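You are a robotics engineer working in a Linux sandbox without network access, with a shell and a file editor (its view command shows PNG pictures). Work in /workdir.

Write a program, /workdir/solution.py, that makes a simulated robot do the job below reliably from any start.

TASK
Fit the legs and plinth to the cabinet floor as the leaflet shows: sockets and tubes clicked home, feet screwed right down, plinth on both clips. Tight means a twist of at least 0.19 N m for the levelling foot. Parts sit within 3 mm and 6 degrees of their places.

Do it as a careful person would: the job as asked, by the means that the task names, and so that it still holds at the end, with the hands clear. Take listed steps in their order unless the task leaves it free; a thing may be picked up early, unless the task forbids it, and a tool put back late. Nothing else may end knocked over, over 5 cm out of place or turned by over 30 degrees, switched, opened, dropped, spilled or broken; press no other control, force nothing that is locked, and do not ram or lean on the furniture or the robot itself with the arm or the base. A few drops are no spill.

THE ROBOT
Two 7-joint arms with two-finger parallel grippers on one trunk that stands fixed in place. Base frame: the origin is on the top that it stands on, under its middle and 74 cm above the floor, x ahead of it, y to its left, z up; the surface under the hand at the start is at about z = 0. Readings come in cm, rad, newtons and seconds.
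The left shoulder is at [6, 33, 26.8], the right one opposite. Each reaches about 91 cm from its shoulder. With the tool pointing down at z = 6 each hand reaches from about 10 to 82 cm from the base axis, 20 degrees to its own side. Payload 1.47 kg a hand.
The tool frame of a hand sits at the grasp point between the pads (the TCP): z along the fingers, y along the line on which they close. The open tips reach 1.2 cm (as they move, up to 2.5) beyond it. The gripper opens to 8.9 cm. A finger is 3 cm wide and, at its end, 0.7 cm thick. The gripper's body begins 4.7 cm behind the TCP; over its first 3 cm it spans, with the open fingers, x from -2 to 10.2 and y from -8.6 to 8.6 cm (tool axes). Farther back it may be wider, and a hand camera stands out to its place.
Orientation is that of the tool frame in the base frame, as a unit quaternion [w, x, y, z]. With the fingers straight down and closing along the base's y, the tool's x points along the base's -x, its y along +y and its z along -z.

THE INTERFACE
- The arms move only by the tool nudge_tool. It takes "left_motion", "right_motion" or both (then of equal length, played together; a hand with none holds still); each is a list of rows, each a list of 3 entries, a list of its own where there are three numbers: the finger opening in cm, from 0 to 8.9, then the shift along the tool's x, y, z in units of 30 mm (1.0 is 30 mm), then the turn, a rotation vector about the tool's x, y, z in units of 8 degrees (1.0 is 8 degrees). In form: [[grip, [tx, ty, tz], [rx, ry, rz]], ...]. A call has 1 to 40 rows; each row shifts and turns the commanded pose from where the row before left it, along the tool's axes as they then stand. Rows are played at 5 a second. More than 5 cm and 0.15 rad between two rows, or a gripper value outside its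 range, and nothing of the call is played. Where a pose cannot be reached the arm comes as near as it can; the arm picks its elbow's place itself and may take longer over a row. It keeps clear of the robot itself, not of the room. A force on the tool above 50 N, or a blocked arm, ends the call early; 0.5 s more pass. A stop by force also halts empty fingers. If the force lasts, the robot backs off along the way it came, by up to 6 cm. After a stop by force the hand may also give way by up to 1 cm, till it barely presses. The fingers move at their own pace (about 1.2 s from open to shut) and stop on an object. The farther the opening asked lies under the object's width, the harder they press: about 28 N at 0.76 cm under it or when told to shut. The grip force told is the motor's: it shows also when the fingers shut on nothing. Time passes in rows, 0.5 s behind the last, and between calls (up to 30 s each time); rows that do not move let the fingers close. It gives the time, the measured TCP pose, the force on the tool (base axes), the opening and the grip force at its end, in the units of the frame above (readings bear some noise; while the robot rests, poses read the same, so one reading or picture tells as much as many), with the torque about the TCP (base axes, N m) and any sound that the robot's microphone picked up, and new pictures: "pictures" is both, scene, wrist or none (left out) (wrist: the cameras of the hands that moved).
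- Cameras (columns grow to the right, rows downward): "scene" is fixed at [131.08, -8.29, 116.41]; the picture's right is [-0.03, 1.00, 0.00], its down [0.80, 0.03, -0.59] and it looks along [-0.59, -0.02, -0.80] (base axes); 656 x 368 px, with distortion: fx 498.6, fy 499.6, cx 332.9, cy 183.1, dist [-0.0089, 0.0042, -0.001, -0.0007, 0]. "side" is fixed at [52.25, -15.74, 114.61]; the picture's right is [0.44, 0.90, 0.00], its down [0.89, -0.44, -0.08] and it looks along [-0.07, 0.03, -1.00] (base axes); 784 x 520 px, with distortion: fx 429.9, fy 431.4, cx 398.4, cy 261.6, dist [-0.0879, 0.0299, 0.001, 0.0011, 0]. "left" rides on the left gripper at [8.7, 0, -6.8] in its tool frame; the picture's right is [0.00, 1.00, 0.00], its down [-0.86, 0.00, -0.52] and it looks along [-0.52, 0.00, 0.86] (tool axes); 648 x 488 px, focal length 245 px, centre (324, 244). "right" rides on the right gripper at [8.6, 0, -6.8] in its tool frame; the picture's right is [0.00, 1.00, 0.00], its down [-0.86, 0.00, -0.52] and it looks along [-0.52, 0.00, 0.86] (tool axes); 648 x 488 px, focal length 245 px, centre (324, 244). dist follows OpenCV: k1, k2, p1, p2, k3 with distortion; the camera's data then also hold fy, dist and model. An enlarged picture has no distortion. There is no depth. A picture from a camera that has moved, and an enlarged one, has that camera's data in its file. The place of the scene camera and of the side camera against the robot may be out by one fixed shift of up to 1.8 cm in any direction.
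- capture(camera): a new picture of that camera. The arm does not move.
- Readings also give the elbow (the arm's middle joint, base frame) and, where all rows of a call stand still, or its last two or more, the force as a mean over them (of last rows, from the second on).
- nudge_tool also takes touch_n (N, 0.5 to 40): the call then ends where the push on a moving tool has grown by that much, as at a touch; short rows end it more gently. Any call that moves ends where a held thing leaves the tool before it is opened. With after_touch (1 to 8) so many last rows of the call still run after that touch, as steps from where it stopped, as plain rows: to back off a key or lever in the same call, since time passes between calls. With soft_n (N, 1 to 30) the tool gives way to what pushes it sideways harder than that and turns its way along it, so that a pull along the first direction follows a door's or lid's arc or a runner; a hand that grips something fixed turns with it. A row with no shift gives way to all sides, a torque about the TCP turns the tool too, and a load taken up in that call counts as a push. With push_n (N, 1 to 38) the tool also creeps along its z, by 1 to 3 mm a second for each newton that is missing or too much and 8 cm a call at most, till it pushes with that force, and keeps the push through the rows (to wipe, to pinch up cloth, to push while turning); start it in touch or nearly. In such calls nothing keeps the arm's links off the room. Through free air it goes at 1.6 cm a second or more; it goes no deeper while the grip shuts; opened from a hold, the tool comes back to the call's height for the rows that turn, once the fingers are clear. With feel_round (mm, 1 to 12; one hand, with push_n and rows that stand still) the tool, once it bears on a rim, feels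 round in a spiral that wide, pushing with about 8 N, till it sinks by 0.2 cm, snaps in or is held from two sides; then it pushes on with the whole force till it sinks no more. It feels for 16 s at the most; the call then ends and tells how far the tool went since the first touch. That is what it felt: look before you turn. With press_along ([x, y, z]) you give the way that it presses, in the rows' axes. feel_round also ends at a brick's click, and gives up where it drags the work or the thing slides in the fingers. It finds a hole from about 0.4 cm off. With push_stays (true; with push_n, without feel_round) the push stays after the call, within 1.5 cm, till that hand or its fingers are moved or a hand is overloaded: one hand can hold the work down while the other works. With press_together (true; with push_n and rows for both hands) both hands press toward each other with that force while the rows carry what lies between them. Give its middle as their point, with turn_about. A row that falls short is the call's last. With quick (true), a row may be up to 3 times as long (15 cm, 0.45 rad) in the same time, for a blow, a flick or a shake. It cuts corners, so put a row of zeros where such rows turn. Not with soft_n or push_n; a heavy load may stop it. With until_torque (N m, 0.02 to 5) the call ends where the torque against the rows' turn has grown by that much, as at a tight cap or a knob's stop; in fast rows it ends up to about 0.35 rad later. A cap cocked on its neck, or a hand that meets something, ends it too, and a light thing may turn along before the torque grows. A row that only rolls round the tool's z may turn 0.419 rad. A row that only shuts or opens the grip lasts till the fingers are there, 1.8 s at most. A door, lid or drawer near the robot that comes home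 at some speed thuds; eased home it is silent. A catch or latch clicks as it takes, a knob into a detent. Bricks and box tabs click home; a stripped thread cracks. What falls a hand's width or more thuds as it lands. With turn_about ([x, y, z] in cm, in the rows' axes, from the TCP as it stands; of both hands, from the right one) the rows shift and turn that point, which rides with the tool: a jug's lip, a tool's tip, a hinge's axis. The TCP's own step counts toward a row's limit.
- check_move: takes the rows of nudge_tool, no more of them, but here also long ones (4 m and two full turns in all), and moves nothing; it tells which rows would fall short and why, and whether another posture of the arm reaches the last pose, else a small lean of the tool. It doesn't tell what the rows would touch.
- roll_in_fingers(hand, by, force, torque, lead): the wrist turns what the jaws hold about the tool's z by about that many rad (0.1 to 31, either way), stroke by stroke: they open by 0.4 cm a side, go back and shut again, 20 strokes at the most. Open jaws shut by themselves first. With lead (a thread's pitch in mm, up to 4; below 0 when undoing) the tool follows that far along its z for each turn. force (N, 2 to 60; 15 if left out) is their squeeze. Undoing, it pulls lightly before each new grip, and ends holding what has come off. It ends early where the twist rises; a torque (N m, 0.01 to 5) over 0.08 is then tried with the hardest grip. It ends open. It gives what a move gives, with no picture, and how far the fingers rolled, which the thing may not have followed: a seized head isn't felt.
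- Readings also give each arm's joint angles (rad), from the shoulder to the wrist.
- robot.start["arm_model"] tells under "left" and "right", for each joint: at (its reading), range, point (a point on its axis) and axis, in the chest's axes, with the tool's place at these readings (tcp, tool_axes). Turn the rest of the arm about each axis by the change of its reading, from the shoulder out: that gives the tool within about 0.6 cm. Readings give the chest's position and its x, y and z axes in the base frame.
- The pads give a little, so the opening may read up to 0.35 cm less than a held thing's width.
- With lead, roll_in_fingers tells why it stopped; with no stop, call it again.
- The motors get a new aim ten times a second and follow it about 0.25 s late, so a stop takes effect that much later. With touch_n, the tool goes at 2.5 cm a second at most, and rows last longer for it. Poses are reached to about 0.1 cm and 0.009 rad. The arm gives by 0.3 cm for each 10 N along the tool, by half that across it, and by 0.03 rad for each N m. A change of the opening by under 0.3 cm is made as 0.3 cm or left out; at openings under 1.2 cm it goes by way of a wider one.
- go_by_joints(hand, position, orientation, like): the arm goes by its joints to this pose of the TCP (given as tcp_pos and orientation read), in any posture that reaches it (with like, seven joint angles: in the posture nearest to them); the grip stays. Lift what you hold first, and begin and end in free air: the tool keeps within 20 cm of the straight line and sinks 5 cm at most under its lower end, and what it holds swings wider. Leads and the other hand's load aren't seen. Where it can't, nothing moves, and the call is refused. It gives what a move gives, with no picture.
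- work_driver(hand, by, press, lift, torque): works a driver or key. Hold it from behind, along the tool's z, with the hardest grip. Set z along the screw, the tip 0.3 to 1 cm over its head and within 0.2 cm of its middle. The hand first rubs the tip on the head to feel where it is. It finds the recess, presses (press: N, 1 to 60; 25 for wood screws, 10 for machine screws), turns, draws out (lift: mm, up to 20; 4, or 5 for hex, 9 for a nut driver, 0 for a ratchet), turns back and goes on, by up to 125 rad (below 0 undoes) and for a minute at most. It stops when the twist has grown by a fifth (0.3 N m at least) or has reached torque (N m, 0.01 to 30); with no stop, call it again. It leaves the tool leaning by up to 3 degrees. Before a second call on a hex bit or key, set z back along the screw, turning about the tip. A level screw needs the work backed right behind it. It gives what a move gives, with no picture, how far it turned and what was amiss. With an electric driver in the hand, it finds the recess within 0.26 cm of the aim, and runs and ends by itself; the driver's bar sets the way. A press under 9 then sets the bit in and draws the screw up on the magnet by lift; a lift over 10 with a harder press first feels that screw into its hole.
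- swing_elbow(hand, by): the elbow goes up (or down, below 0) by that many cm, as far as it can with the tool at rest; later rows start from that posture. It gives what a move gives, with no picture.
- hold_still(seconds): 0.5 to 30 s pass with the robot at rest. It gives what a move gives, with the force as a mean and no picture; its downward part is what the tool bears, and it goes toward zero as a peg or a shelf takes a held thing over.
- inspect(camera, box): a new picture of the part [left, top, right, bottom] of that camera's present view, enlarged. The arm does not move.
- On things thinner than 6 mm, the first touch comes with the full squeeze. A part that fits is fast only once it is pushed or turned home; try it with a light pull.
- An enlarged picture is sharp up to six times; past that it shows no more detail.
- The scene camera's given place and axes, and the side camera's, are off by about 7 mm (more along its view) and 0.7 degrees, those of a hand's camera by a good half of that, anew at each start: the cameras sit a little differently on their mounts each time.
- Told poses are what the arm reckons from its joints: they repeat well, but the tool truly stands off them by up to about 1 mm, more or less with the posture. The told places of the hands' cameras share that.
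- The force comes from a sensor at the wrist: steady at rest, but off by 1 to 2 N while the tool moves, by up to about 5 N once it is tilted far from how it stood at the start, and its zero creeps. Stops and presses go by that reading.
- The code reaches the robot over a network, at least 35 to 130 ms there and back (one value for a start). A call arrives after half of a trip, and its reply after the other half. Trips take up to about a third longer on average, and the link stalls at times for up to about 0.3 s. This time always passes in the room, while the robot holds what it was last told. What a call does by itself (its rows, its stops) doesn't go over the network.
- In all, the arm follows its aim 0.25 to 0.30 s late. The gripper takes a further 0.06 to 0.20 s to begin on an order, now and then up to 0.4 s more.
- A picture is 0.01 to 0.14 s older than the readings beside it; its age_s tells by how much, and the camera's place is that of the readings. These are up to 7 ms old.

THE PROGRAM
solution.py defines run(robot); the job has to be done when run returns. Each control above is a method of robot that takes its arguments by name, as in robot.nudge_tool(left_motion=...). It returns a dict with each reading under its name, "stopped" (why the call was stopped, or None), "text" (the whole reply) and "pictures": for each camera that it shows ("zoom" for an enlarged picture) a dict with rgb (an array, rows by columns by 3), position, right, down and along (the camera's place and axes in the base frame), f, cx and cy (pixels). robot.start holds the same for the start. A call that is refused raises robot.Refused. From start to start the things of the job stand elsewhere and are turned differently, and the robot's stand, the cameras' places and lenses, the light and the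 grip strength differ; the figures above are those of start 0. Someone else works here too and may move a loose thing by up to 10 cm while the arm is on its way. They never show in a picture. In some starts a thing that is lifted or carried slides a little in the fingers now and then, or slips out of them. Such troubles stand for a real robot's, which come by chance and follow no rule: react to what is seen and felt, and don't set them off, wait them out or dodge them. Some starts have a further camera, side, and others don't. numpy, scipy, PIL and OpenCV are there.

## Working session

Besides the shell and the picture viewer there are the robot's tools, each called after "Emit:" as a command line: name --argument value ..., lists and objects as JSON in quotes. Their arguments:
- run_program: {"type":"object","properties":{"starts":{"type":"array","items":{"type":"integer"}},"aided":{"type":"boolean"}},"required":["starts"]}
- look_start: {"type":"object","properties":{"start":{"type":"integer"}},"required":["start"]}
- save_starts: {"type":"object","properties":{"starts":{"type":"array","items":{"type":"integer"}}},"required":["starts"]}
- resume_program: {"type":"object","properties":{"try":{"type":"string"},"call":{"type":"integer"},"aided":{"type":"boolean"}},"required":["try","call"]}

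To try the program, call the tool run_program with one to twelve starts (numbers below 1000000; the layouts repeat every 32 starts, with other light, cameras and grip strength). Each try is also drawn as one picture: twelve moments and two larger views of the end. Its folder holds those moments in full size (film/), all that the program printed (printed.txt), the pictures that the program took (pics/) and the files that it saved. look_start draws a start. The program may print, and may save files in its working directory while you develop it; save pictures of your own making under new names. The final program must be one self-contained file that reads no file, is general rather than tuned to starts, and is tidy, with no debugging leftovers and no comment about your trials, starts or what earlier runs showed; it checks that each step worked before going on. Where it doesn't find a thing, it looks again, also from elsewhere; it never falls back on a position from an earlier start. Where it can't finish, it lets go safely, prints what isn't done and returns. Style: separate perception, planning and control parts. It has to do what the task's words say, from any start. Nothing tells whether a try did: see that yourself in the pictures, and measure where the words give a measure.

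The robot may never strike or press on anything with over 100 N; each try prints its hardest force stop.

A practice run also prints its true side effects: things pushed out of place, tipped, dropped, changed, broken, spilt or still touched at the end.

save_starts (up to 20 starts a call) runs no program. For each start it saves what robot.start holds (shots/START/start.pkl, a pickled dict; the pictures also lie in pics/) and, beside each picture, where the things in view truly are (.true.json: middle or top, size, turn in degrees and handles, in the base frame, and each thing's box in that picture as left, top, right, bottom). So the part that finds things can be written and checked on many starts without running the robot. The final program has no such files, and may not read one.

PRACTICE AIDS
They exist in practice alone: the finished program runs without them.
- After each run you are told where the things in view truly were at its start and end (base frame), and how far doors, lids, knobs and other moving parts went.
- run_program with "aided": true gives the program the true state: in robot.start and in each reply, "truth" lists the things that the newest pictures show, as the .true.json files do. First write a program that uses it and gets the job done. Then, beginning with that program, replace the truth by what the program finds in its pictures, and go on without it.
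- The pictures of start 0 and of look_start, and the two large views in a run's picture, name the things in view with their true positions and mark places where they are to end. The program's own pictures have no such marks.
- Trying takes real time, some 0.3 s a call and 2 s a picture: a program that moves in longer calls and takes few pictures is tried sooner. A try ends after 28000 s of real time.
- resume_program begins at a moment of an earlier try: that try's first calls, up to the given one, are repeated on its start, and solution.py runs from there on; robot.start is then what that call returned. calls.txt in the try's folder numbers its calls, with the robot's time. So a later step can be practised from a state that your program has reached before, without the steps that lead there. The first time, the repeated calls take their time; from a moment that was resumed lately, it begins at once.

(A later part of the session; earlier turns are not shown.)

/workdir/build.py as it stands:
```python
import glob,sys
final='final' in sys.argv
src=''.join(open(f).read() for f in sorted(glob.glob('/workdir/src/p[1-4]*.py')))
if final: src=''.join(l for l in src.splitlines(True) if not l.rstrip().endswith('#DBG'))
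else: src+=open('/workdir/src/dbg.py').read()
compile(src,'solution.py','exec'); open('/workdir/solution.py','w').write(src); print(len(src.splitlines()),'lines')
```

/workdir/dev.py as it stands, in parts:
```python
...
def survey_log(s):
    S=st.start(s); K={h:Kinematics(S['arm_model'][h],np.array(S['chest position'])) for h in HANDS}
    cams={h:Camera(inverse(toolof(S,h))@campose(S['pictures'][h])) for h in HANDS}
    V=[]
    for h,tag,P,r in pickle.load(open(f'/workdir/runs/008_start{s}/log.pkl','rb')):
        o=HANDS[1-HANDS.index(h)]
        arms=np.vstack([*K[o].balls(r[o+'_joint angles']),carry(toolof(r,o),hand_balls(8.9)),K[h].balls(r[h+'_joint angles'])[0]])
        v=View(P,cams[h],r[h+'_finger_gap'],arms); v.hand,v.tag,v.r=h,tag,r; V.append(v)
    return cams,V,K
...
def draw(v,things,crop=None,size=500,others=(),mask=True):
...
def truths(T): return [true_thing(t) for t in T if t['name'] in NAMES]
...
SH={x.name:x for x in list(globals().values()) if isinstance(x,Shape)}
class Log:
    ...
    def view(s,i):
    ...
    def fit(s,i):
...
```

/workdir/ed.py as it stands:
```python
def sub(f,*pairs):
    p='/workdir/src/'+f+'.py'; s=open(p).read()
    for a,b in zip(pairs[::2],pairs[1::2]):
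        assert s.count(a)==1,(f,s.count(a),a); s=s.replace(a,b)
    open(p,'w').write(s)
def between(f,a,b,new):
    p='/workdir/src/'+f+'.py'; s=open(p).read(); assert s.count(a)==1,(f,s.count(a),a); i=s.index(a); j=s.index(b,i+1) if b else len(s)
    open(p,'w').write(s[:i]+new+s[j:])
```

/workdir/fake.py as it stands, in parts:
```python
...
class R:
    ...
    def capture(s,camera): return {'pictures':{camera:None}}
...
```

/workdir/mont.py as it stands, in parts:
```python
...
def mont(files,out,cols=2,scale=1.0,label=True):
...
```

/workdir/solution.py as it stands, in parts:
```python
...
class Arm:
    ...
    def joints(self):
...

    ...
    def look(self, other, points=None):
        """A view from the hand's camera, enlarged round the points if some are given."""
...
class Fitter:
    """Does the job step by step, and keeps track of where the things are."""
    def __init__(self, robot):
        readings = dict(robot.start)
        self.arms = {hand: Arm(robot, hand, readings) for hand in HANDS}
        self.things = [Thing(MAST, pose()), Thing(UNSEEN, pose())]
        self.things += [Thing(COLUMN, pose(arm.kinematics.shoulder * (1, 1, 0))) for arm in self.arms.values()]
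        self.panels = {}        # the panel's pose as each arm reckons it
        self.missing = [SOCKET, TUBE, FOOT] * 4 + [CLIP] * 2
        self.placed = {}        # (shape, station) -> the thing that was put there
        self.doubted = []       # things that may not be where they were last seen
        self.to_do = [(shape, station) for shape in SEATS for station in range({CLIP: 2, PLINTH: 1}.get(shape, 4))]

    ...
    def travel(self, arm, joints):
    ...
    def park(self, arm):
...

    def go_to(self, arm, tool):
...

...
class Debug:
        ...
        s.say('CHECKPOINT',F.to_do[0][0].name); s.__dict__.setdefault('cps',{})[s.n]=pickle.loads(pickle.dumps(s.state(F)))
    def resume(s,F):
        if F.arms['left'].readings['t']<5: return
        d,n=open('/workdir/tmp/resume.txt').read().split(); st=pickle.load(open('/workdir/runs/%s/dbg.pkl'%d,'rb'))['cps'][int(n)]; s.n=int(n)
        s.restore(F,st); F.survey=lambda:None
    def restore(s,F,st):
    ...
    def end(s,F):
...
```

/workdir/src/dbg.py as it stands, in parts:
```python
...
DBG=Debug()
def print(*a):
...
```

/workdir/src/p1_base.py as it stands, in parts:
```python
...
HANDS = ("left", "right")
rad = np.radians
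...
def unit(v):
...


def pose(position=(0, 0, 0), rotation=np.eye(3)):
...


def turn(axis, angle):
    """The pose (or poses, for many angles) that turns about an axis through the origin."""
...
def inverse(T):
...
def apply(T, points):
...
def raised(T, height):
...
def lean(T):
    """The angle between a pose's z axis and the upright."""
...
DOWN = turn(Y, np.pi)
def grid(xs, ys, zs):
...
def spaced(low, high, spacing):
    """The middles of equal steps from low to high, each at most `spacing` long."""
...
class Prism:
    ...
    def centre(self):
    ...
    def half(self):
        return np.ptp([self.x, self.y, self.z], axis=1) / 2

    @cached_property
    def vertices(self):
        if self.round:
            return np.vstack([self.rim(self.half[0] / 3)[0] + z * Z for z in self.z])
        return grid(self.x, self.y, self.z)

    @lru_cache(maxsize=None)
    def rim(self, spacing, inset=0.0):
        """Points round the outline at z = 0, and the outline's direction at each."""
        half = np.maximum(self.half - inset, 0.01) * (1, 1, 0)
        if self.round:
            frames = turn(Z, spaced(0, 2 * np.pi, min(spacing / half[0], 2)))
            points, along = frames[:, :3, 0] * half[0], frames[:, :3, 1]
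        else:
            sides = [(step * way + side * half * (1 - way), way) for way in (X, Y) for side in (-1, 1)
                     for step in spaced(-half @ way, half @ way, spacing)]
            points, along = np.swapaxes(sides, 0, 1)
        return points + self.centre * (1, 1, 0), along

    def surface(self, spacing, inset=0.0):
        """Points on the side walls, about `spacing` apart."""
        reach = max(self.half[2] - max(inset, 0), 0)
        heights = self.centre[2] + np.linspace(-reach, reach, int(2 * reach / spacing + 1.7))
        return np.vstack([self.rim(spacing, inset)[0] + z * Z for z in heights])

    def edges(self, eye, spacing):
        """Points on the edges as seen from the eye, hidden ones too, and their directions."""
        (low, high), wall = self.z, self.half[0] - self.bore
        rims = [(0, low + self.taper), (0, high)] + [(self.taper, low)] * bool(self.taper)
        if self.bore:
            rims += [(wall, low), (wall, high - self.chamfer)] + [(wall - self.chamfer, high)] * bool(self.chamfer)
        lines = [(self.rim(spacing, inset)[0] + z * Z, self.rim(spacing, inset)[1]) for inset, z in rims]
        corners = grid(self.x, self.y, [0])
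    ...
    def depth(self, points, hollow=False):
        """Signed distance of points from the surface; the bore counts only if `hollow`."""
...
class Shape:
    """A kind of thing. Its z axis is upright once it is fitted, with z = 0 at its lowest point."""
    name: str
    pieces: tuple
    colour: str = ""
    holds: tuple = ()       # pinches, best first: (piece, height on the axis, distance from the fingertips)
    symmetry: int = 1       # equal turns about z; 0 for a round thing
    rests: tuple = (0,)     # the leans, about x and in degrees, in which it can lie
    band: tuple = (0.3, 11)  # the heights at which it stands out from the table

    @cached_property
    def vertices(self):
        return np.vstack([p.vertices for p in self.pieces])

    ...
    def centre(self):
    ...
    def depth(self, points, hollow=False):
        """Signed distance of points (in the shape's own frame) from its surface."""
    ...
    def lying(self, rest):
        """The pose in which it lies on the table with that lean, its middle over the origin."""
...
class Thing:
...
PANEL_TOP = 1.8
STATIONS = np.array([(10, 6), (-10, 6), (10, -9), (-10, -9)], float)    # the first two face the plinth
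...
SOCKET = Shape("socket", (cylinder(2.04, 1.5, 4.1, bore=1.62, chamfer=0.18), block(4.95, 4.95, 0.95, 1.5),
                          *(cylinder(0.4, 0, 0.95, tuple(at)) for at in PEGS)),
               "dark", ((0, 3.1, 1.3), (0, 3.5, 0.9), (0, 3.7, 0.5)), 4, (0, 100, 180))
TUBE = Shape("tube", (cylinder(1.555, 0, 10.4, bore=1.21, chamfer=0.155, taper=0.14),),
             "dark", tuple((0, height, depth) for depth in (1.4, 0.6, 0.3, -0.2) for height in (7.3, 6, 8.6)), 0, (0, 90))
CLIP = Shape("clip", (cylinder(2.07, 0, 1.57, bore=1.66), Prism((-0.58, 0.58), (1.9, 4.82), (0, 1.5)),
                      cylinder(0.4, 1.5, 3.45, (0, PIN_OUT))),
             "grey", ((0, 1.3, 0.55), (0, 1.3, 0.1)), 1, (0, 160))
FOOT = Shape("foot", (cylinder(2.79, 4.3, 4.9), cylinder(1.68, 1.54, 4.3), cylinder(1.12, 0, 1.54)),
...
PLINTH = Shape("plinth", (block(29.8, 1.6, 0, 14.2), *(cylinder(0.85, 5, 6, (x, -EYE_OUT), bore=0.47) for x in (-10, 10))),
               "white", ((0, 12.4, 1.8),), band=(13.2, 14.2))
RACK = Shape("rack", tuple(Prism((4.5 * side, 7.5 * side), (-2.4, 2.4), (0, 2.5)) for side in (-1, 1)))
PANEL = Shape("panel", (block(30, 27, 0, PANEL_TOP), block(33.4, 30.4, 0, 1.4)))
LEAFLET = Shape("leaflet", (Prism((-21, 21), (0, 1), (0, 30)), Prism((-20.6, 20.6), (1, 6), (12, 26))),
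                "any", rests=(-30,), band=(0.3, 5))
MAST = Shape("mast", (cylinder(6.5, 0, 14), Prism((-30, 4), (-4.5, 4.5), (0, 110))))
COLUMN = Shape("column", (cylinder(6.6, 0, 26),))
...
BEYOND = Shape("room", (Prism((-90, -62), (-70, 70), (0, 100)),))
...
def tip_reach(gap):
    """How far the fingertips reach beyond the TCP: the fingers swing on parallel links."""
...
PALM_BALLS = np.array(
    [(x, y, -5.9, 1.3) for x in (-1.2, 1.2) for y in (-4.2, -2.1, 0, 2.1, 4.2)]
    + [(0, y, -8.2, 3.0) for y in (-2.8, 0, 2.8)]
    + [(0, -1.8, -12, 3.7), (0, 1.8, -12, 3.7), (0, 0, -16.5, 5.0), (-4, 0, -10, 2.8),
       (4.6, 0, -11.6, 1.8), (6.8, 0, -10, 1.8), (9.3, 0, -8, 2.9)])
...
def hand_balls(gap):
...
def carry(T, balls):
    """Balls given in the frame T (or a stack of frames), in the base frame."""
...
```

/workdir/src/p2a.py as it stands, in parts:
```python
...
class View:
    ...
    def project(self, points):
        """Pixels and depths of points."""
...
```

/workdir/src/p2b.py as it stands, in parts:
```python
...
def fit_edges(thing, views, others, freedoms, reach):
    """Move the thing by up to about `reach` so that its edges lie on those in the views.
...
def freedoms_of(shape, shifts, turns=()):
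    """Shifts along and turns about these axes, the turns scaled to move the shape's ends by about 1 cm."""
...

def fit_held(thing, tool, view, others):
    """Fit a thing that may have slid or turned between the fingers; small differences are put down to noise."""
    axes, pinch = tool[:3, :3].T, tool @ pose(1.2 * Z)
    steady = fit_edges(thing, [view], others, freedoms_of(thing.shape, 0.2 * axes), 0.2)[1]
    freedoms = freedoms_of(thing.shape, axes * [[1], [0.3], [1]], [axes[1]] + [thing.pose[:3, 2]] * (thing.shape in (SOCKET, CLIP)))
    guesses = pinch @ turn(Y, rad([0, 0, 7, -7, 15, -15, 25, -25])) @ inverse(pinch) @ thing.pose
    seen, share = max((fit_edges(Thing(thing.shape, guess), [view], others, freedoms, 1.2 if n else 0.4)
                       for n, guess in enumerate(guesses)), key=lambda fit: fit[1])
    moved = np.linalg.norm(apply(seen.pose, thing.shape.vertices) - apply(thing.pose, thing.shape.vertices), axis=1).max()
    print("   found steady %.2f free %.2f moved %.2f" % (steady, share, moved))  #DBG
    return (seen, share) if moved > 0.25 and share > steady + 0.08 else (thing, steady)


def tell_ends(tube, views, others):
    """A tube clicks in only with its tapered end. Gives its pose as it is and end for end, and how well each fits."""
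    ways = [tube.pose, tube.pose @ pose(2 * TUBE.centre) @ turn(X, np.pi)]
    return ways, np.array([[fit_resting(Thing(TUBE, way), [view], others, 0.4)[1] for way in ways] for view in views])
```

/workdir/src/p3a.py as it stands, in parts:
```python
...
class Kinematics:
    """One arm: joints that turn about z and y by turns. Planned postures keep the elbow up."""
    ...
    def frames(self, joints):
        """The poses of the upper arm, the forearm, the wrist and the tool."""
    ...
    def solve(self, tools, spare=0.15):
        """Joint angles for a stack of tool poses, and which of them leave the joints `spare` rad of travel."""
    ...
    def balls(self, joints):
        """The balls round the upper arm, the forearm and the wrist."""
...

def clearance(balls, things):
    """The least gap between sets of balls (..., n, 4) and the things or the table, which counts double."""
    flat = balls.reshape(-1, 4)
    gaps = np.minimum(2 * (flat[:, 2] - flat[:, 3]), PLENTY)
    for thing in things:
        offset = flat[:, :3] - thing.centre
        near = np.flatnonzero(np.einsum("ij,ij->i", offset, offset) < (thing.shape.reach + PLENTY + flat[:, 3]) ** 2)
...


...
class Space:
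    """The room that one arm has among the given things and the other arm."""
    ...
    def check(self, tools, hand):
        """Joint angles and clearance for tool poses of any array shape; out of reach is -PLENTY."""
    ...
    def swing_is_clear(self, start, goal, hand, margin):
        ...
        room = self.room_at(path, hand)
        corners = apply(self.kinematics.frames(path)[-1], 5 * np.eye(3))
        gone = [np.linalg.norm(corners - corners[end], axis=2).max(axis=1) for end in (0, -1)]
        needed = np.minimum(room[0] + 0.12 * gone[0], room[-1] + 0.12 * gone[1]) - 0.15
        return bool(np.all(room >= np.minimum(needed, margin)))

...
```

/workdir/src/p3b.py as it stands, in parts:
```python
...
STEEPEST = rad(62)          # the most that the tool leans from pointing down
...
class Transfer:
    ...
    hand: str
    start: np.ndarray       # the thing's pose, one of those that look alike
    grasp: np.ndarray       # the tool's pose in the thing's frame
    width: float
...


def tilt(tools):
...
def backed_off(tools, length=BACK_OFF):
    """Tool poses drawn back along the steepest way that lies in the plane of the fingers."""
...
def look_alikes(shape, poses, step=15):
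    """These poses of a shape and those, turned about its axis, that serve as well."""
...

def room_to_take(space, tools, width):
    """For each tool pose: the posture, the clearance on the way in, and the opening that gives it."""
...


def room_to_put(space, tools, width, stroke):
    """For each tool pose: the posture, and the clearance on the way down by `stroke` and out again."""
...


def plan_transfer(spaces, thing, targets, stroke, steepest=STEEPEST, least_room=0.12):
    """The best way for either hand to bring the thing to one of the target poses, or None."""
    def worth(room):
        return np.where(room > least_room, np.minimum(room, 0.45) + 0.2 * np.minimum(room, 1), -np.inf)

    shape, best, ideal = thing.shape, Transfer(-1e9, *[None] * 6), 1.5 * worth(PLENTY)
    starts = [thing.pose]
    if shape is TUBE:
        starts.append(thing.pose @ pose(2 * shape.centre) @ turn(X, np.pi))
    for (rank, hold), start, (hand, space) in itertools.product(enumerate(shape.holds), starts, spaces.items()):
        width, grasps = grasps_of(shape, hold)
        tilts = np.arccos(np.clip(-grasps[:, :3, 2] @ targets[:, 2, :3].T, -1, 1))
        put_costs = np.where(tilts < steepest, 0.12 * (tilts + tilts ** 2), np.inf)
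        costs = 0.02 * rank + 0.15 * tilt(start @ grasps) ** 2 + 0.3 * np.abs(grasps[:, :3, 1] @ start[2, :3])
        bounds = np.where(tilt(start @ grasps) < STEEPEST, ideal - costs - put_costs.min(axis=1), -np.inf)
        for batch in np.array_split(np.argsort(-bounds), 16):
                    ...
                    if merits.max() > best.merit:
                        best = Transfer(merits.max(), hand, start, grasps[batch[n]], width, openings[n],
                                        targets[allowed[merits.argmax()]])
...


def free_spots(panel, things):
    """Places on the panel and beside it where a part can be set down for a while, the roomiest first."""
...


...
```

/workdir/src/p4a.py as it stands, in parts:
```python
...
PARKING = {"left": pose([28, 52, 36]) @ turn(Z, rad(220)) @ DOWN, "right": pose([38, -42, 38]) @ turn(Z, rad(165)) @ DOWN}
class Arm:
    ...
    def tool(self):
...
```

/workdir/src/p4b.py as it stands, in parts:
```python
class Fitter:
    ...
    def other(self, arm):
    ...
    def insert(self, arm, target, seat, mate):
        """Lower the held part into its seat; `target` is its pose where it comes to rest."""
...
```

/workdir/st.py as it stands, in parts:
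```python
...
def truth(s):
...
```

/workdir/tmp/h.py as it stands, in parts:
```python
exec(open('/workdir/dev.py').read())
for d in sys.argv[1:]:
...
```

```bash
cd /workdir && cat > tmp/e.py <<'E'
import sys; sys.path.insert(0,'/workdir')
from ed import *
between('p2b','def fit_held','def tell_ends','''def fit_held(thing, tool, view, others):
    """Fit a thing that may have slid or turned between the fingers; small differences are put down to noise."""
    def best(guesses, reach):
        fits = [fit_edges(Thing(shape, guess), [view], others, freedoms, reach) for guess in guesses]
        return max(fits, key=lambda fit: fit[1])

    shape, axes, pinch = thing.shape, tool[:3, :3].T, tool @ pose(1.2 * Z)
    steady = fit_edges(thing, [view], others, freedoms_of(shape, 0.2 * axes), 0.2)[1]
    turns = [axes[1]] + [thing.pose[:3, 2]] * (shape in (SOCKET, CLIP))
    freedoms = freedoms_of(shape, axes * [[1], [0.3], [1]], turns)
    seen = best(pinch @ turn(Y, rad([0, 7, -7, 15, -15, 25, -25])) @ inverse(pinch) @ thing.pose, 1.2)[0]
    in_depth = pose(np.outer([0, -0.3, 0.3, -0.6, 0.6], unit(seen.centre - view.pose[:3, 3])))
    seen, share = best([thing.pose, *in_depth @ seen.pose], 0.4)
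    moved = np.linalg.norm(apply(seen.pose, shape.vertices) - apply(thing.pose, shape.vertices), axis=1).max()
    print("   found steady %.2f free %.2f moved %.2f" % (steady, share, moved))  #DBG
    return (seen, share) if moved > 0.25 and share > steady + 0.1 else (thing, steady)


''')
sub('p3a','''def clearance(balls, things):
    """The least gap between sets of balls (..., n, 4) and the things or the table, which counts double."""''','''def clearance(balls, things):
    """The least gap between sets of balls (..., n, 4) and the things or the table, which counts fourfold."""''',"np.minimum(2 * (flat","np.minimum(4 * (flat",
'''        corners = apply(self.kinematics.frames(path)[-1], 5 * np.eye(3))
''','''        tools = self.kinematics.frames(path)[-1]
        corners, heights = apply(tools, 5 * np.eye(3)), (carry(tools, hand) @ (0, 0, 1, -1)).min(axis=1)
''',"        return bool(np.all(room >= np.minimum(needed, margin)))","        return np.all(room >= np.minimum(needed, margin)) and heights.min() > min(heights[0], heights[-1], 6) - 0.5")
sub('p3b','''    starts = [thing.pose]
    if shape is TUBE:
        starts.append(thing.pose @ pose(2 * shape.centre) @ turn(X, np.pi))
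    for (rank, hold), start, (hand, space) in itertools.product(enumerate(shape.holds), starts, spaces.items()):
''','''    start = thing.pose
    for (rank, hold), (hand, space) in itertools.product(enumerate(shape.holds), spaces.items()):
''',"    start: np.ndarray       # the thing's pose, one of those that look alike\n","","hand, start, grasps","hand, grasps","*[None] * 6","*[None] * 5",
"        put_costs = np.where(tilts < steepest, 0.12 * (tilts + tilts ** 2), np.inf)\n","        put_costs = np.where(tilts < STEEPEST, 0.12 * (tilts + tilts ** 2), np.inf)\n        put_costs += 0.1 * np.maximum(grasps[:, :3, 0] @ targets[:, 2, :3].T, 0)    # a camera on top sees less\n",
"stroke, steepest=STEEPEST, least_room=0.12):","stroke):",
'''    def worth(room):
        return np.where(room > least_room, np.minimum(room, 0.45) + 0.2 * np.minimum(room, 1), -np.inf)

''','',
'def plan_transfer(','''def worth(room):
    return np.where(room > 0.12, np.minimum(room, 0.45) + 0.2 * np.minimum(room, 1), -np.inf)


def plan_put(space, joints, held, width, targets, stroke):
    """Of the target poses for a thing in the hand, the one that is easiest to put it in, or None."""
    tools = targets @ inverse(held)
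    ends, room = room_to_put(space, tools, width, stroke)
    merits = worth(room + 0.1) - 0.2 * tilt(tools) - 0.1 * np.abs(ends - joints).max(axis=1)
    return targets[merits.argmax()] if np.isfinite(merits.max()) else None


def plan_transfer(''')
between('p3b','def free_spots',None,'''def free_spots(panel, things, near):
    """A few places, on the panel or beside it, where a part can be set down: roomy ones near a point first."""
    beside = [grid([-24, -28, 24, 28], np.arange(-6, 25, 3), [0]), grid(np.arange(-21, 22, 3), [23, 27], [0])]
    spots = apply(panel, np.vstack([grid([0], [-1.5], [PANEL_TOP]), *beside]))
    room = np.min([thing.depth(spots + 2.5 * Z) for thing in things if thing.shape is not PANEL], axis=0)
    merit = np.where(room > 6.5, np.minimum(room, 11) - 0.08 * np.linalg.norm(spots - near, axis=1), -np.inf)
    chosen = []
    while len(chosen) < 4 and np.isfinite(merit).any():
        chosen.append(spots[merit.argmax()])
        merit[np.linalg.norm(spots - chosen[-1], axis=1) < 12] = -np.inf
    return chosen


def resting_poses(shape, rest, spot):
    """For each of twelve headings, the poses in which a shape can lie at a spot with this lean."""
    return pose(spot) @ turn(Z, rad(np.arange(0, 360, 30)))[:, None] @ look_alikes(shape, shape.lying(rest), 10)


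def plan_staging(spaces, thing, spots, serves):
    """A transfer that sets the thing down in the open, upright if possible, in a pose that `serves`; or None."""
    for rest, spot in itertools.product(thing.shape.rests, spots):
        headings = list(resting_poses(thing.shape, rest, spot))
        if not rest:
            headings = [np.array(headings)[:, 0]]
        while headings and (transfer := plan_transfer(spaces, thing, np.vstack(headings), 3.0)):
            if serves(Thing(thing.shape, transfer.target)):
                return transfer
            headings = [poses for poses in headings if not np.isclose(poses, transfer.target).all(axis=(1, 2)).any()]
    return None
''')
E
python3 tmp/e.py; python3 tmp/h.py 011_start0:tube 011_start13:tube
cat > tmp/pl.py <<'E'
exec(open('dev.py').read())
FLIP=pose(2*TUBE.centre)@turn(X,np.pi)
for s in map(int,sys.argv[1:]):
    flip=s>=100; s%=100
    S=st.start(s); K={h:Kinematics(S['arm_model'][h],np.array(S['chest position'])) for h in HANDS}
    T=[t for t in truths(st.truth(s)) if t.shape is not PANEL]; b=[t for t in T if t.shape is PLINTH][0]
    P=pose([b.centre[0]-28.85,b.centre[1]+29.1,0])@turn(Z,rad(135)); b.pose=P@pose([-40,.18,.4])@turn(Z,-np.pi/2)
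    for t in T:
        if t.shape is TUBE and lean(t.pose)>1 and not flip: t.pose=t.pose@FLIP
    T=[t for t in T if t.shape is not SOCKET]+[Thing(SOCKET,P@pose([*x,.9])) for x in STATIONS]
    T+=[Thing(PANEL,P),Thing(RACK,raised(b.pose,-.4)),Thing(BEYOND,P),Thing(MAST,pose()),Thing(COLUMN,pose([6,-33,0])),Thing(COLUMN,pose([6,33,0])),Thing(LEAFLET,P@pose([-22,41,0])@LEAFLET.lying(-30))]
    ob={h:np.vstack([*K[h].balls(K[h].solve(PARKING[h][None])[0][0]),carry(PARKING[h],PALM_BALLS[-9:])]) for h in HANDS}
    def spaces(t): return {h:Space(K[h],[x for x in T if x is not t],ob[HANDS[1-HANDS.index(h)]]) for h in HANDS[::-1]}
    out=[];t0=time.time()
    def say(t,p,tag=''): 
        a,c=np.degrees(tilt(t.pose@p.grasp)),np.degrees(tilt(p.target@p.grasp))
        out.append(tag+p.hand[0].upper()+'(%d/%d d%.1f r%s)'%(a+.5,c+.5,p.dbg[0][2],p.dbg[1][:4]))
    loose=[t for t in T if t.shape is TUBE]
    for st_ in sorted(STATIONS,key=lambda x:-x[0]):
        if not loose: break
        tg=look_alikes(TUBE,P@pose([*st_,2.5]))
        pl=[(plan_transfer(spaces(t),t,tg,5.5),t) for t in loose]
        pl=[p for p in pl if p[0]]
        if pl: p,t=max(pl,key=lambda p:p[0].merit); say(t,p)
        else:
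            for t in loose:
                p=plan_staging(spaces(t),t,free_spots(P,[x for x in T if x is not t],t.centre),lambda n:plan_transfer(spaces(t),n,tg,5.5))
                if p: break
            if p: say(t,p,'STAGE%s%d'%(apply(inverse(P),apply(p.target,TUBE.centre))[:2].round().astype(int).tolist(),np.degrees(lean(p.target))+.5)); t.pose=p.target; say(t,plan_transfer(spaces(t),t,tg,5.5),'>')
            else: out.append('FAIL %d,%d'%tuple(t.centre[:2]))
        t.pose=tg[0]; loose.remove(t)
    print(s,*out,'%.0fs'%(time.time()-t0),flush=True)
E
(timeout 560 python3 tmp/pl.py 0 1 3 4 5 6 7 8 9 > tmp/o1 2>&1 &  timeout 560 python3 tmp/pl.py 10 11 12 13 14 15 16 17 18 19 > tmp/o2 2>&1; wait); cat tmp/o1 tmp/o2
```

```text
rt0 17 tube steady 0.88 free 0.88 moved 0.10 KEEP [-0.06 -0.07 -0.05] 0 0.2 0.3s
rt0 21 tube steady 0.16 free 0.63 moved 2.65 FIT [-0.03 -0.01 -0.02] 163 18.0 0.3s
rt0 23 tube steady 0.16 free 0.74 moved 2.67 FIT [-0.12  0.08  0.09] 162 17.3 0.3s
rt0 25 tube steady 0.18 free 0.74 moved 2.70 FIT [-0.06  0.06  0.06] 162 17.8 0.3s
t13 17 tube steady 0.45 free 0.91 moved 1.43 FIT [ 0.02  0.05 -0.01] 8 8.8 0.3s
t13 19 tube steady 0.42 free 0.93 moved 1.85 FIT [-0.02  0.   -0.08] 10 11.1 0.3s
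t13 21 tube steady 0.46 free 0.89 moved 2.10 FIT [-0.06  0.04 -0.02] 11 12.6 0.3s
0 L(30/60 d0.6 r1.00) R(31/60 d0.3 r0.49) R(60/30 d-0.2 r0.50) L(36/60 d-0.2 r0.28) 4s
1 R(0/0 d1.4 r1.00) R(0/0 d1.4 r1.00) L(45/45 d-0.2 r0.35) STAGE[-24, -6]90R(20/0 d0.6 r0.49) >R(30/60 d0.6 r1.00) 4s
3 R(0/0 d1.4 r1.00) R(0/0 d1.4 r1.00) R(30/60 d0.6 r1.00) R(30/60 d0.6 r0.50) 2s
4 L(30/60 d0.6 r1.00) R(36/60 d-0.2 r0.50) STAGE[9, 23]90R(31/8 d-0.2 r0.50) >R(30/60 d0.6 r1.00) STAGE[9, 23]90R(0/0 d1.4 r0.60) >R(30/60 d0.6 r1.00) 5s
5 R(0/0 d1.4 r1.00) R(30/60 d0.6 r1.00) R(39/52 d-0.2 r0.45) STAGE[-24, -6]90R(18/15 d0.6 r0.50) >R(30/60 d0.6 r1.00) 4s
6 R(30/60 d0.6 r0.89) R(39/52 d-0.2 r1.00) R(38/52 d-0.2 r0.50) R(36/60 d-0.2 r0.50) 2s
7 R(0/0 d1.4 r1.00) R(38/52 d-0.2 r0.40) L(36/60 d-0.2 r0.50) STAGE[-28, -6]90R(15/15 d0.6 r0.78) >R(31/60 d-0.2 r0.96) 6s
8 R(0/0 d1.4 r1.00) R(0/0 d1.4 r1.00) R(36/60 d-0.2 r0.50) FAIL 85,-17 6s
9 R(8/8 d1.4 r1.00) R(30/60 d0.6 r0.93) R(30/60 d0.6 r1.00) R(31/60 d-0.2 r0.42) 2s
10 R(0/0 d1.4 r1.00) L(30/60 d0.6 r1.00) R(30/60 d0.6 r0.90) STAGE[-24, -6]90R(0/0 d0.6 r1.00) >L(45/45 d0.3 r1.00) 4s
11 R(36/60 d-0.2 r0.50) L(31/60 d0.3 r0.21) STAGE[0, -2]90R(15/15 d0.6 r0.99) >R(37/52 d-0.2 r0.97) STAGE[-28, -6]90R(8/8 d0.6 r1.00) >R(31/60 d-0.2 r0.96) 5s
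12 R(0/0 d1.4 r1.00) R(30/60 d0.6 r1.00) R(30/60 d0.6 r1.00) L(36/60 d-0.2 r0.50) 3s
13 R(38/52 d0.6 r0.64) R(36/60 d-0.2 r0.50) R(30/60 d0.6 r1.00) STAGE[-24, -6]90R(15/15 d0.6 r0.87) >R(30/60 d0.6 r1.00) 4s
14 R(30/60 d0.6 r1.00) R(30/60 d0.6 r1.00) R(36/60 d-0.2 r0.50) R(36/60 d-0.2 r0.38) 3s
15 R(15/15 d1.4 r0.91) STAGE[0, -1]90R(8/8 d0.6 r0.95) >R(37/52 d-0.2 r0.97) STAGE[9, 23]90R(0/0 d0.6 r1.00) >L(30/60 d0.6 r1.00) STAGE[-24, -6]90R(0/0 d0.6 r1.00) >L(45/45 d0.3 r1.00) 8s
16 L(36/60 d-0.2 r0.50) R(36/60 d-0.2 r0.32) R(36/60 d-0.2 r0.16) STAGE[-28, -6]90R(22/23 d0.3 r0.46) >R(31/60 d-0.2 r1.00) 6s
17 R(0/0 d1.4 r1.00) R(31/60 d-0.2 r0.99) R(36/60 d-0.2 r0.50) STAGE[-28, -6]90R(0/0 d0.6 r1.00) >R(31/60 d0.3 r0.65) 2s
18 R(0/0 d1.4 r1.00) R(0/0 d1.4 r1.00) R(30/60 d0.6 r0.73) L(38/52 d0.3 r1.00) 2s
19 L(38/52 d0.6 r0.43) R(31/60 d-0.2 r1.00) R(30/60 d0.6 r1.00) R(31/60 d0.3 r0.15) 2s
```

```bash
cd /workdir && cat > tmp/e.py <<'E'
import sys; sys.path.insert(0,'/workdir')
from ed import *
sub('p1_base',"for height in (7.3, 6, 8.6)","for height in (6, 7.3, 8.6, 4.4, 3, 1.6)","((0, 1.3, 0.55), (0, 1.3, 0.1))","((0, 1.3, 0.55),)","pinches, best first:","pinches:")
between('p3b','@lru_cache(maxsize=None)\ndef grasps_of','def room_to_take','''@lru_cache(maxsize=None)
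def grasps_of(shape, hold):
    """The width of a pinch, the tool poses in the shape's frame that make it and touch nothing else,
    and for each how much of the pads' width has hold of the thing (0 to 1)."""
    number, height, depth = hold
    piece = shape.pieces[number]
    width = 2 * piece.half[1]
    spin, pitch, _ = rad(grid(np.arange(0, 360, 10 if piece.round else 180), np.arange(-180, 180, 7.5), [0])).T
    grasps = pose(height * Z) @ turn(Z, spin) @ DOWN @ turn(Y, pitch) @ pose((depth - tip_reach(width)) * Z)
    balls = carry(grasps, hand_balls(width))
    gaps = [other.depth(balls[..., :3]) - balls[..., 3] + 0.2 * (other is piece) for other in shape.pieces]
    axis = apply(inverse(grasps), np.outer(spaced(*piece.z, 0.05), Z))
    pinched = np.mean((np.abs(axis[..., 0]) < 1.5) & (axis[..., 2] < tip_reach(width) - 0.1), axis=1)
    firmness = np.minimum(pinched * max(piece.half[2] / 1.5, 1), 1)
    good = (np.min(gaps, axis=(0, 2)) > 0.15) & (firmness > 0.3)
    return width, grasps[good], firmness[good]


''')
sub('p3b',"(rank, hold), (hand, space) in itertools.product(enumerate(shape.holds),","hold, (hand, space) in itertools.product(shape.holds,","        width, grasps = grasps_of(shape, hold)\n","        width, grasps, firmness = grasps_of(shape, hold)\n","0.02 * rank +","0.3 * (1 - firmness) +")
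E
python3 tmp/e.py
(timeout 560 python3 tmp/pl.py 0 4 8 108 104 101 > tmp/o1 2>&1 &  timeout 560 python3 tmp/pl.py 11 16 19 105 113 107 > tmp/o2 2>&1; wait); cat tmp/o1 tmp/o2
```

```text
0 L(30/60 d0.6 r1.00) R(46/45 d-0.2 r0.85) R(31/60 d0.3 r0.49) R(60/30 d-0.2 r0.50) 7s
4 L(45/45 d0.3 r1.00) R(60/30 d-0.2 r0.40) STAGE[9, 23]90R(0/0 d0.3 r0.78) >R(30/60 d0.6 r1.00) FAIL 84,-18 27s
8 R(0/0 d1.4 r1.00) R(0/0 d1.4 r1.00) R(36/60 d-0.2 r0.50) FAIL 85,-17 10s
8 R(0/0 d1.4 r1.00) R(0/0 d1.4 r1.00) STAGE[0, -1]90R(10/0 d0.3 r0.51) >R(31/60 d-0.2 r0.38) FAIL 85,-17 19s
4 R(30/60 d0.3 r1.00) R(30/60 d0.3 r0.80) STAGE[0, -2]90R(15/15 d0.6 r0.90) >L(60/30 d-0.2 r0.46) FAIL 84,-18 13s
1 R(0/0 d1.4 r1.00) R(0/0 d1.4 r1.00) R(30/60 d0.6 r0.69) STAGE[-24, -6]90R(10/0 d0.6 r0.93) >R(30/60 d0.6 r1.00) 4s
11 R(36/60 d-0.2 r0.50) L(31/60 d0.3 r0.37) STAGE[0, -2]90R(0/0 d0.6 r1.00) >L(60/30 d-0.2 r0.46) STAGE[-28, -6]90R(8/8 d0.6 r1.00) >R(30/60 d0.3 r1.00) 12s
16 L(36/60 d-0.2 r0.50) R(36/60 d-0.2 r0.50) R(36/60 d-0.2 r0.50) STAGE[-28, -6]90R(8/8 d0.6 r1.00) >R(30/60 d0.3 r1.00) 16s
19 L(45/45 d0.3 r0.50) R(31/60 d0.3 r0.65) R(30/60 d0.6 r1.00) R(31/60 d0.3 r0.27) 7s
5 R(0/0 d1.4 r1.00) R(30/60 d0.6 r1.00) R(36/60 d-0.2 r0.50) STAGE[-24, -6]90R(12/8 d0.6 r1.00) >R(30/60 d0.6 r1.00) 9s
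13 R(30/60 d0.6 r0.50) L(30/60 d0.6 r1.00) STAGE[0, -2]90R(0/0 d0.3 r0.50) >L(60/30 d-0.2 r0.46) STAGE[-24, -6]90R(8/8 d0.3 r0.72) >R(30/60 d0.6 r1.00) 12s
7 R(0/0 d1.4 r1.00) R(30/60 d0.6 r1.00) R(31/60 d0.3 r0.65) STAGE[0, -1]90R(12/8 d0.3 r0.78) >L(60/30 d-0.2 r0.46) 11s
```

```bash
cd /workdir && sed -e '/^    loose=/,$d' tmp/pl.py > tmp/a.py && cat >> tmp/a.py <<'E'
    t=max([t for t in T if t.shape is TUBE],key=lambda t:t.centre[0]); T=[x for x in T if x.shape is not TUBE or x is t]; print(apply(inverse(b.pose),t.centre))
    sp=spaces(t)['right']; R=[]
    for hold in TUBE.holds:
        w,g,f=grasps_of(TUBE,hold); tools=t.pose@g; ok=tilt(tools)<STEEPEST; g,f,tools=g[ok],f[ok],tools[ok]
        q,room,op=room_to_take(sp,tools,w)
        for n in np.flatnonzero(room>.05): R.append((room[n].round(2),hold,np.degrees(tilt(tools[n])).round(),np.degrees(np.arcsin(tools[n][2,1])).round(),np.degrees(np.arcsin(g[n][2,2])).round(),f[n].round(2),q[n]))
    print(len(R)); R.sort(key=lambda r:-r[0])
    for r in R[:6]: print(*r)
    print(plan_staging(spaces(t),t,free_spots(P,[x for x in T if x is not t],t.centre),lambda n:True) is not None)
E
python3 tmp/a.py 4 8
```

```text
[16.06  4.02  1.15]
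0
False
[17.63  3.62  1.15]
0
False
```

```bash
cd /workdir && sed -e '/^    loose=/,$d' tmp/pl.py > tmp/b.py && cat >> tmp/b.py <<'E'
    t=max([t for t in T if t.shape is TUBE],key=lambda t:t.centre[0]); T=[x for x in T if x.shape is not TUBE or x is t]
    sp=spaces(t)['right']; print(t.pose, K['right'].hand, K['right'].upper_arm, K['right'].forearm)
    w,g,f=grasps_of(TUBE,(0,8.6,.3)); tools=t.pose@g; ok=(np.abs(g[:,2,2])<.14)&(tilt(tools)<.6)&(tools[:,:3,2]@(1,-1,0)>.3); tools=tools[ok]
    q,re=K['right'].solve(tools); q2,re2=K['right'].solve(backed_off(tools))
    for n in range(len(tools)): print(np.degrees(tilt(tools[n])).round(),f[ok][n].round(2),re[n],re2[n],q[n],{x.shape.name:float(c) for x in sp.things if (c:=clearance(carry(tools[n:n+1],hand_balls(w+.5))+[0,0,0,0],[x])[0].round(2))<clearance(carry(tools[n:n+1],hand_balls(w+.5)),[])[0]-.01},clearance(carry(tools[n:n+1],hand_balls(w+.5)),[]))
E
python3 tmp/b.py 4
```

```text
[[ -0.74   0.    -0.67  87.59]
 [  0.67   0.    -0.74 -14.44]
 [  0.    -1.    -0.     1.55]
 [  0.     0.     0.     1.  ]] [-7.6  -0.02 24.68] [ 5.25  0.   29.3 ] [-7.76  0.   34.25]
21.0 1.0 False False [ 0.27  1.4   0.    0.4  -0.38  1.29 -0.44] {'plinth': -0.43} [1.05]
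31.0 1.0 False True [ 0.31  1.4   0.    0.46 -0.56  1.19 -0.3 ] {} [-0.4]
20.0 1.0 True True [ 0.24  1.23  0.    0.73 -0.34  1.   -0.44] {'plinth': -0.46} [1.5]
30.0 1.0 True True [ 0.27  1.12  0.    0.98 -0.61  0.83 -0.2 ] {} [0.27]
21.0 1.0 True True [ 0.21  1.07  0.    1.06 -0.3   0.72 -0.45] {'plinth': -0.54} [1.05]
31.0 1.0 True True [ 0.23  1.02  0.    1.2  -0.64  0.59 -0.17] {} [-0.4]
21.0 1.0 True True [ 0.21  1.07  0.    1.06 -0.3   0.72  2.69] {'plinth': -0.54} [1.05]
31.0 1.0 False False [ 0.23  1.02  0.    1.2  -0.64  0.59  2.97] {} [-0.4]
20.0 1.0 True True [ 0.24  1.23  0.    0.73 -0.34  1.    2.7 ] {'plinth': -0.46} [1.5]
30.0 1.0 False False [ 0.27  1.12  0.    0.98 -0.61  0.83  2.94] {} [0.27]
21.0 1.0 False False [ 0.27  1.4   0.    0.4  -0.38  1.29  2.7 ] {'plinth': -0.43} [1.05]
31.0 1.0 False False [ 0.31  1.4   0.    0.46 -0.56  1.19  2.84] {} [-0.4]
```

```bash
cd /workdir && cat >> tmp/b.py <<'E'
    print(room_to_take(sp,tools[3:4],w)); tl=tools[3:4]
    print(sp.check(np.stack([tl,backed_off(tl)]),PALM_BALLS)[1], [ (x.shape.name,i,c) for x in sp.things for i,bb in enumerate(K['right'].balls(q[3:4])) if (c:=clearance(bb,[x])[0])<1])
E
python3 tmp/b.py 4 | tail -2; python3 - <<'E'
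exec(open('/workdir/dev.py').read())
for d in ['012_start%d'%s for s in (4,5,6,11,14,16)]+['011_start%d'%s for s in (0,1,13)]:
    L=Log(d); T=[b for a,b in L.d['end']['things'] if a=='leaflet'][0]; print(d,apply(T,[[-21,0,30],[21,0,30]]).round(0).tolist(),apply(inverse(L.d['end']['panels']['right'])@T,LEAFLET.centre))
E
```

```text
[[-0.36]
 [ 0.88]] [('leaflet', 0, np.float64(-0.3571335251569785))]
012_start4 [[45.0, -65.0, 26.0], [17.0, -34.0, 26.0]] [-20.33  38.77  11.99]
012_start5 [[48.0, -79.0, 26.0], [20.0, -48.0, 26.0]] [-32.83  36.18  11.99]
012_start6 [[41.0, -71.0, 26.0], [15.0, -37.0, 26.0]] [-21.97  39.17  11.99]
012_start11 [[53.0, -66.0, 26.0], [24.0, -36.0, 26.0]] [-27.04  34.99  11.99]
012_start14 [[36.0, -77.0, 26.0], [13.0, -43.0, 26.0]] [-24.27  40.95  11.99]
012_start16 [[41.0, -72.0, 26.0], [15.0, -39.0, 26.0]] [-27.97  39.83  11.99]
011_start0 [[37.0, -72.0, 26.0], [8.0, -42.0, 26.0]] [-19.88  40.62  11.99]
011_start1 [[47.0, -71.0, 26.0], [13.0, -47.0, 26.0]] [-25.65  41.58  11.99]
011_start13 [[42.0, -74.0, 26.0], [7.0, -50.0, 26.0]] [-24.07  42.51  11.99]
```

```bash
cd /workdir && echo "012_start4 54" > tmp/resume.txt && python3 build.py && cat >> solution.py <<'E'

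def run(robot):
    F=Fitter(robot); DBG.resume(F)
    R,L=F.arms['right'],F.arms['left']
    try:
        F.park(L)
        F.travel(R,np.array([.27,.9,0,1.2,0,1.2,0]))
        for eye in ((30,5,30),(50,0,30),(35,-5,50)):
            z=unit(np.array([22,-29,31.])-eye); x=unit(np.cross(z,Z)); T=pose(eye,np.c_[x,np.cross(z,x),z])@inverse(L.camera.told)
            try: F.go_to(L,T)
            except Setback as e: print(e); continue
            L.look(R,grid([2,42],[-29],[18,48]))
        print(R.joints.tolist())
    finally: DBG.end(F)
E
```

```text
1663 lines
```

Emit:
resume_program --try "012_start4" --call 54

```text
start 4: the program crashed; ended at 66 s after 0 calls; force stops 0; side effects: none; picture: runs/013_start4/film.png
truly, at the start (base frame, cm): plinth clip middle [36.5, 17.9, 1.9], turned 53.0 degrees; plinth clip middle [26.4, 24.2, 1.9], turned 19.0 degrees; plinth board middle [76.3, -33.2, 7.5], turned 45.0 degrees; leg socket middle [30.3, 10.9, 2.1], turned 37.0 degrees; leg tube middle [72.1, -6.2, 1.5], turned 50.0 degrees; levelling foot middle [63.1, -23.2, 2.5], turned 145.0 degrees; leg socket middle [10.2, 14.1, 2.1], turned -124.0 degrees; leg tube middle [84.1, -18.3, 1.5], turned 48.0 degrees; levelling foot middle [55.0, -41.1, 2.5], turned 44.0 degrees; leg socket middle [25.2, 5.8, 2.1], turned -145.0 degrees; leg tube middle [66.4, -16.3, 1.5], turned -92.0 degrees; levelling foot middle [51.6, -31.8, 2.5], turned 158.0 degrees; leg socket middle [15.9, -8.4, 2.1], turned -132.0 degrees; leg tube middle [72.3, -23.5, 1.5], turned -136.0 degrees; levelling foot middle [65.7, -34.2, 2.5], turned 113.0 degrees; cabinet floor panel middle [47.5, -4.1, 0.9], turned 135.0 degrees
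truly, at the end (base frame, cm): plinth clip middle [36.5, 17.9, 1.9], turned 53.0 degrees; plinth clip middle [26.4, 24.2, 1.9], turned 19.0 degrees; plinth board middle [76.3, -33.2, 7.5], turned 45.0 degrees; leg socket middle [30.3, 10.9, 2.1], turned 37.0 degrees; leg tube middle [72.1, -6.2, 1.5], turned 50.0 degrees; levelling foot middle [63.1, -23.2, 2.5], turned 145.0 degrees; leg socket middle [10.2, 14.1, 2.1], turned -124.0 degrees; leg tube middle [84.1, -18.3, 1.5], turned 48.0 degrees; levelling foot middle [55.0, -41.1, 2.5], turned 44.0 degrees; leg socket middle [25.2, 5.8, 2.1], turned -145.0 degrees; leg tube middle [66.4, -16.3, 1.5], turned -92.0 degrees; levelling foot middle [51.6, -31.8, 2.5], turned 158.0 degrees; leg socket middle [15.9, -8.4, 2.1], turned -132.0 degrees; leg tube middle [72.3, -23.5, 1.5], turned -136.0 degrees; levelling foot middle [65.7, -34.2, 2.5], turned 113.0 degrees; cabinet leaflet middle [34.8, -45.6, 13.3], turned 133.0 degrees
Traceback (most recent call last):
  File "solution.py", line 1666, in run
    F=Fitter(robot); DBG.resume(F)
  File "solution.py", line 1228, in __init__
    self.arms = {hand: Arm(robot, hand, readings) for hand in HANDS}
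                       ~~~^^^^^^^^^^^^^^^^^^^^^^^
  File "solution.py", line 1096, in __init__
    self.first_view = View(readings["pictures"][hand], None, self.gap, None)
                           ~~~~~~~~~~~~~~~~~~~~^^^^^^
KeyError: 'right'
```

```bash
cd /workdir && tail -14 solution.py > tmp/tail.py && cat > tmp/e.py <<'E'
import sys; sys.path.insert(0,'/workdir')
from ed import *
sub('dbg',"s.n=int(n)\n","s.n=int(n)+2\n","    def resume(s,F):","    def prepare(s,robot,r):\n        if r['t']>5: r['pictures']={h:robot.capture(camera=h)['pictures'][h] for h in HANDS}\n    def resume(s,F):")
sub('p4b',"        readings = dict(robot.start)\n","        readings = dict(robot.start)\n        DBG.prepare(robot, readings)  #DBG\n")
E
python3 tmp/e.py; python3 build.py; cat tmp/tail.py >> solution.py; tail -15 solution.py | head -4
```

```text
1666 lines
    if not str(a[0]).startswith(('cal','   found')): builtins.print(*a)

def run(robot):
    F=Fitter(robot); DBG.resume(F)
```

Emit:
resume_program --try "012_start4" --call 54

```text
start 4: the program ran to its end; ended at 75 s after 8 calls; force stops 0; side effects: none; picture: runs/014_start4/film.png
truly, at the start (base frame, cm): plinth clip middle [36.5, 17.9, 1.9], turned 53.0 degrees; plinth clip middle [26.4, 24.2, 1.9], turned 19.0 degrees; plinth board middle [76.3, -33.2, 7.5], turned 45.0 degrees; leg socket middle [30.3, 10.9, 2.1], turned 37.0 degrees; leg tube middle [72.1, -6.2, 1.5], turned 50.0 degrees; levelling foot middle [63.1, -23.2, 2.5], turned 145.0 degrees; leg socket middle [10.2, 14.1, 2.1], turned -124.0 degrees; leg tube middle [84.1, -18.3, 1.5], turned 48.0 degrees; levelling foot middle [55.0, -41.1, 2.5], turned 44.0 degrees; leg socket middle [25.2, 5.8, 2.1], turned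 -145.0 degrees; leg tube middle [66.4, -16.3, 1.5], turned -92.0 degrees; levelling foot middle [51.6, -31.8, 2.5], turned 158.0 degrees; leg socket middle [15.9, -8.4, 2.1], turned -132.0 degrees; leg tube middle [72.3, -23.5, 1.5], turned -136.0 degrees; levelling foot middle [65.7, -34.2, 2.5], turned 113.0 degrees; cabinet floor panel middle [47.5, -4.1, 0.9], turned 135.0 degrees
truly, at the end (base frame, cm): plinth clip middle [36.5, 17.9, 1.9], turned 53.0 degrees; plinth clip middle [26.4, 24.2, 1.9], turned 19.0 degrees; plinth board middle [76.3, -33.2, 7.5], turned 45.0 degrees; leg socket middle [30.3, 10.9, 2.1], turned 37.0 degrees; leg tube middle [72.1, -6.2, 1.5], turned 50.0 degrees; levelling foot middle [58.1, -27.7, 2.5], turned 144.0 degrees; leg socket middle [10.2, 14.1, 2.1], turned -124.0 degrees; leg tube middle [84.1, -18.3, 1.5], turned 48.0 degrees; levelling foot middle [55.0, -41.1, 2.5], turned 44.0 degrees; leg socket middle [25.2, 5.8, 2.1], turned -145.0 degrees; leg tube middle [66.4, -16.3, 1.5], turned -92.0 degrees; levelling foot middle [51.6, -31.8, 2.5], turned 158.0 degrees; leg socket middle [15.9, -8.4, 2.1], turned -132.0 degrees; leg tube middle [72.3, -23.5, 1.5], turned -136.0 degrees; levelling foot middle [65.7, -34.2, 2.5], turned 113.0 degrees; cabinet floor panel middle [47.5, -4.1, 0.9], turned 135.0 degrees
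the robot refused go_by_joints: it found no way there; nothing moved
the robot refused go_by_joints: it found no way there; nothing moved
[0.257, 0.901, 0.021, 1.199, -0.017, 1.203, 0.01]
```

```bash
cd /workdir && cat > tmp/a.py <<'E'
exec(open('/workdir/dev.py').read())
L=Log('014_start4'); S=st.start(4); K=Kinematics(S['arm_model']['right'],np.array(S['chest position']))
q=np.array([0.257, 0.901, 0.021, 1.199, -0.017, 1.203, 0.01]); ims=[]
for i in range(len(L.d['views'])):
    v=L.view(i); print(v.pose[:3,3]); im=draw(v,[Thing(SH[a],b) for a,b in L.d['end']['things'] if a=='leaflet'],mask=False); im=cv2.resize(im,None,fx=1.6,fy=1.6)
    for b in np.vstack(K.balls(q)):
        uv,d=v.project(b[:3]); cv2.circle(im,tuple((uv*1.6).astype(int).tolist()),int(1.6*v.focal*b[3]/d),(0,0,255),1)
    ims.append(im)
mont(ims,'tmp/m.png',1,1)
E
python3 tmp/a.py; tail -3 runs/014_start4/calls.txt
```

```text
[34.26 -6.24 49.24]
58 72.0 s go_by_joints
59 75.3 s go_by_joints
60 75.3 s inspect
```

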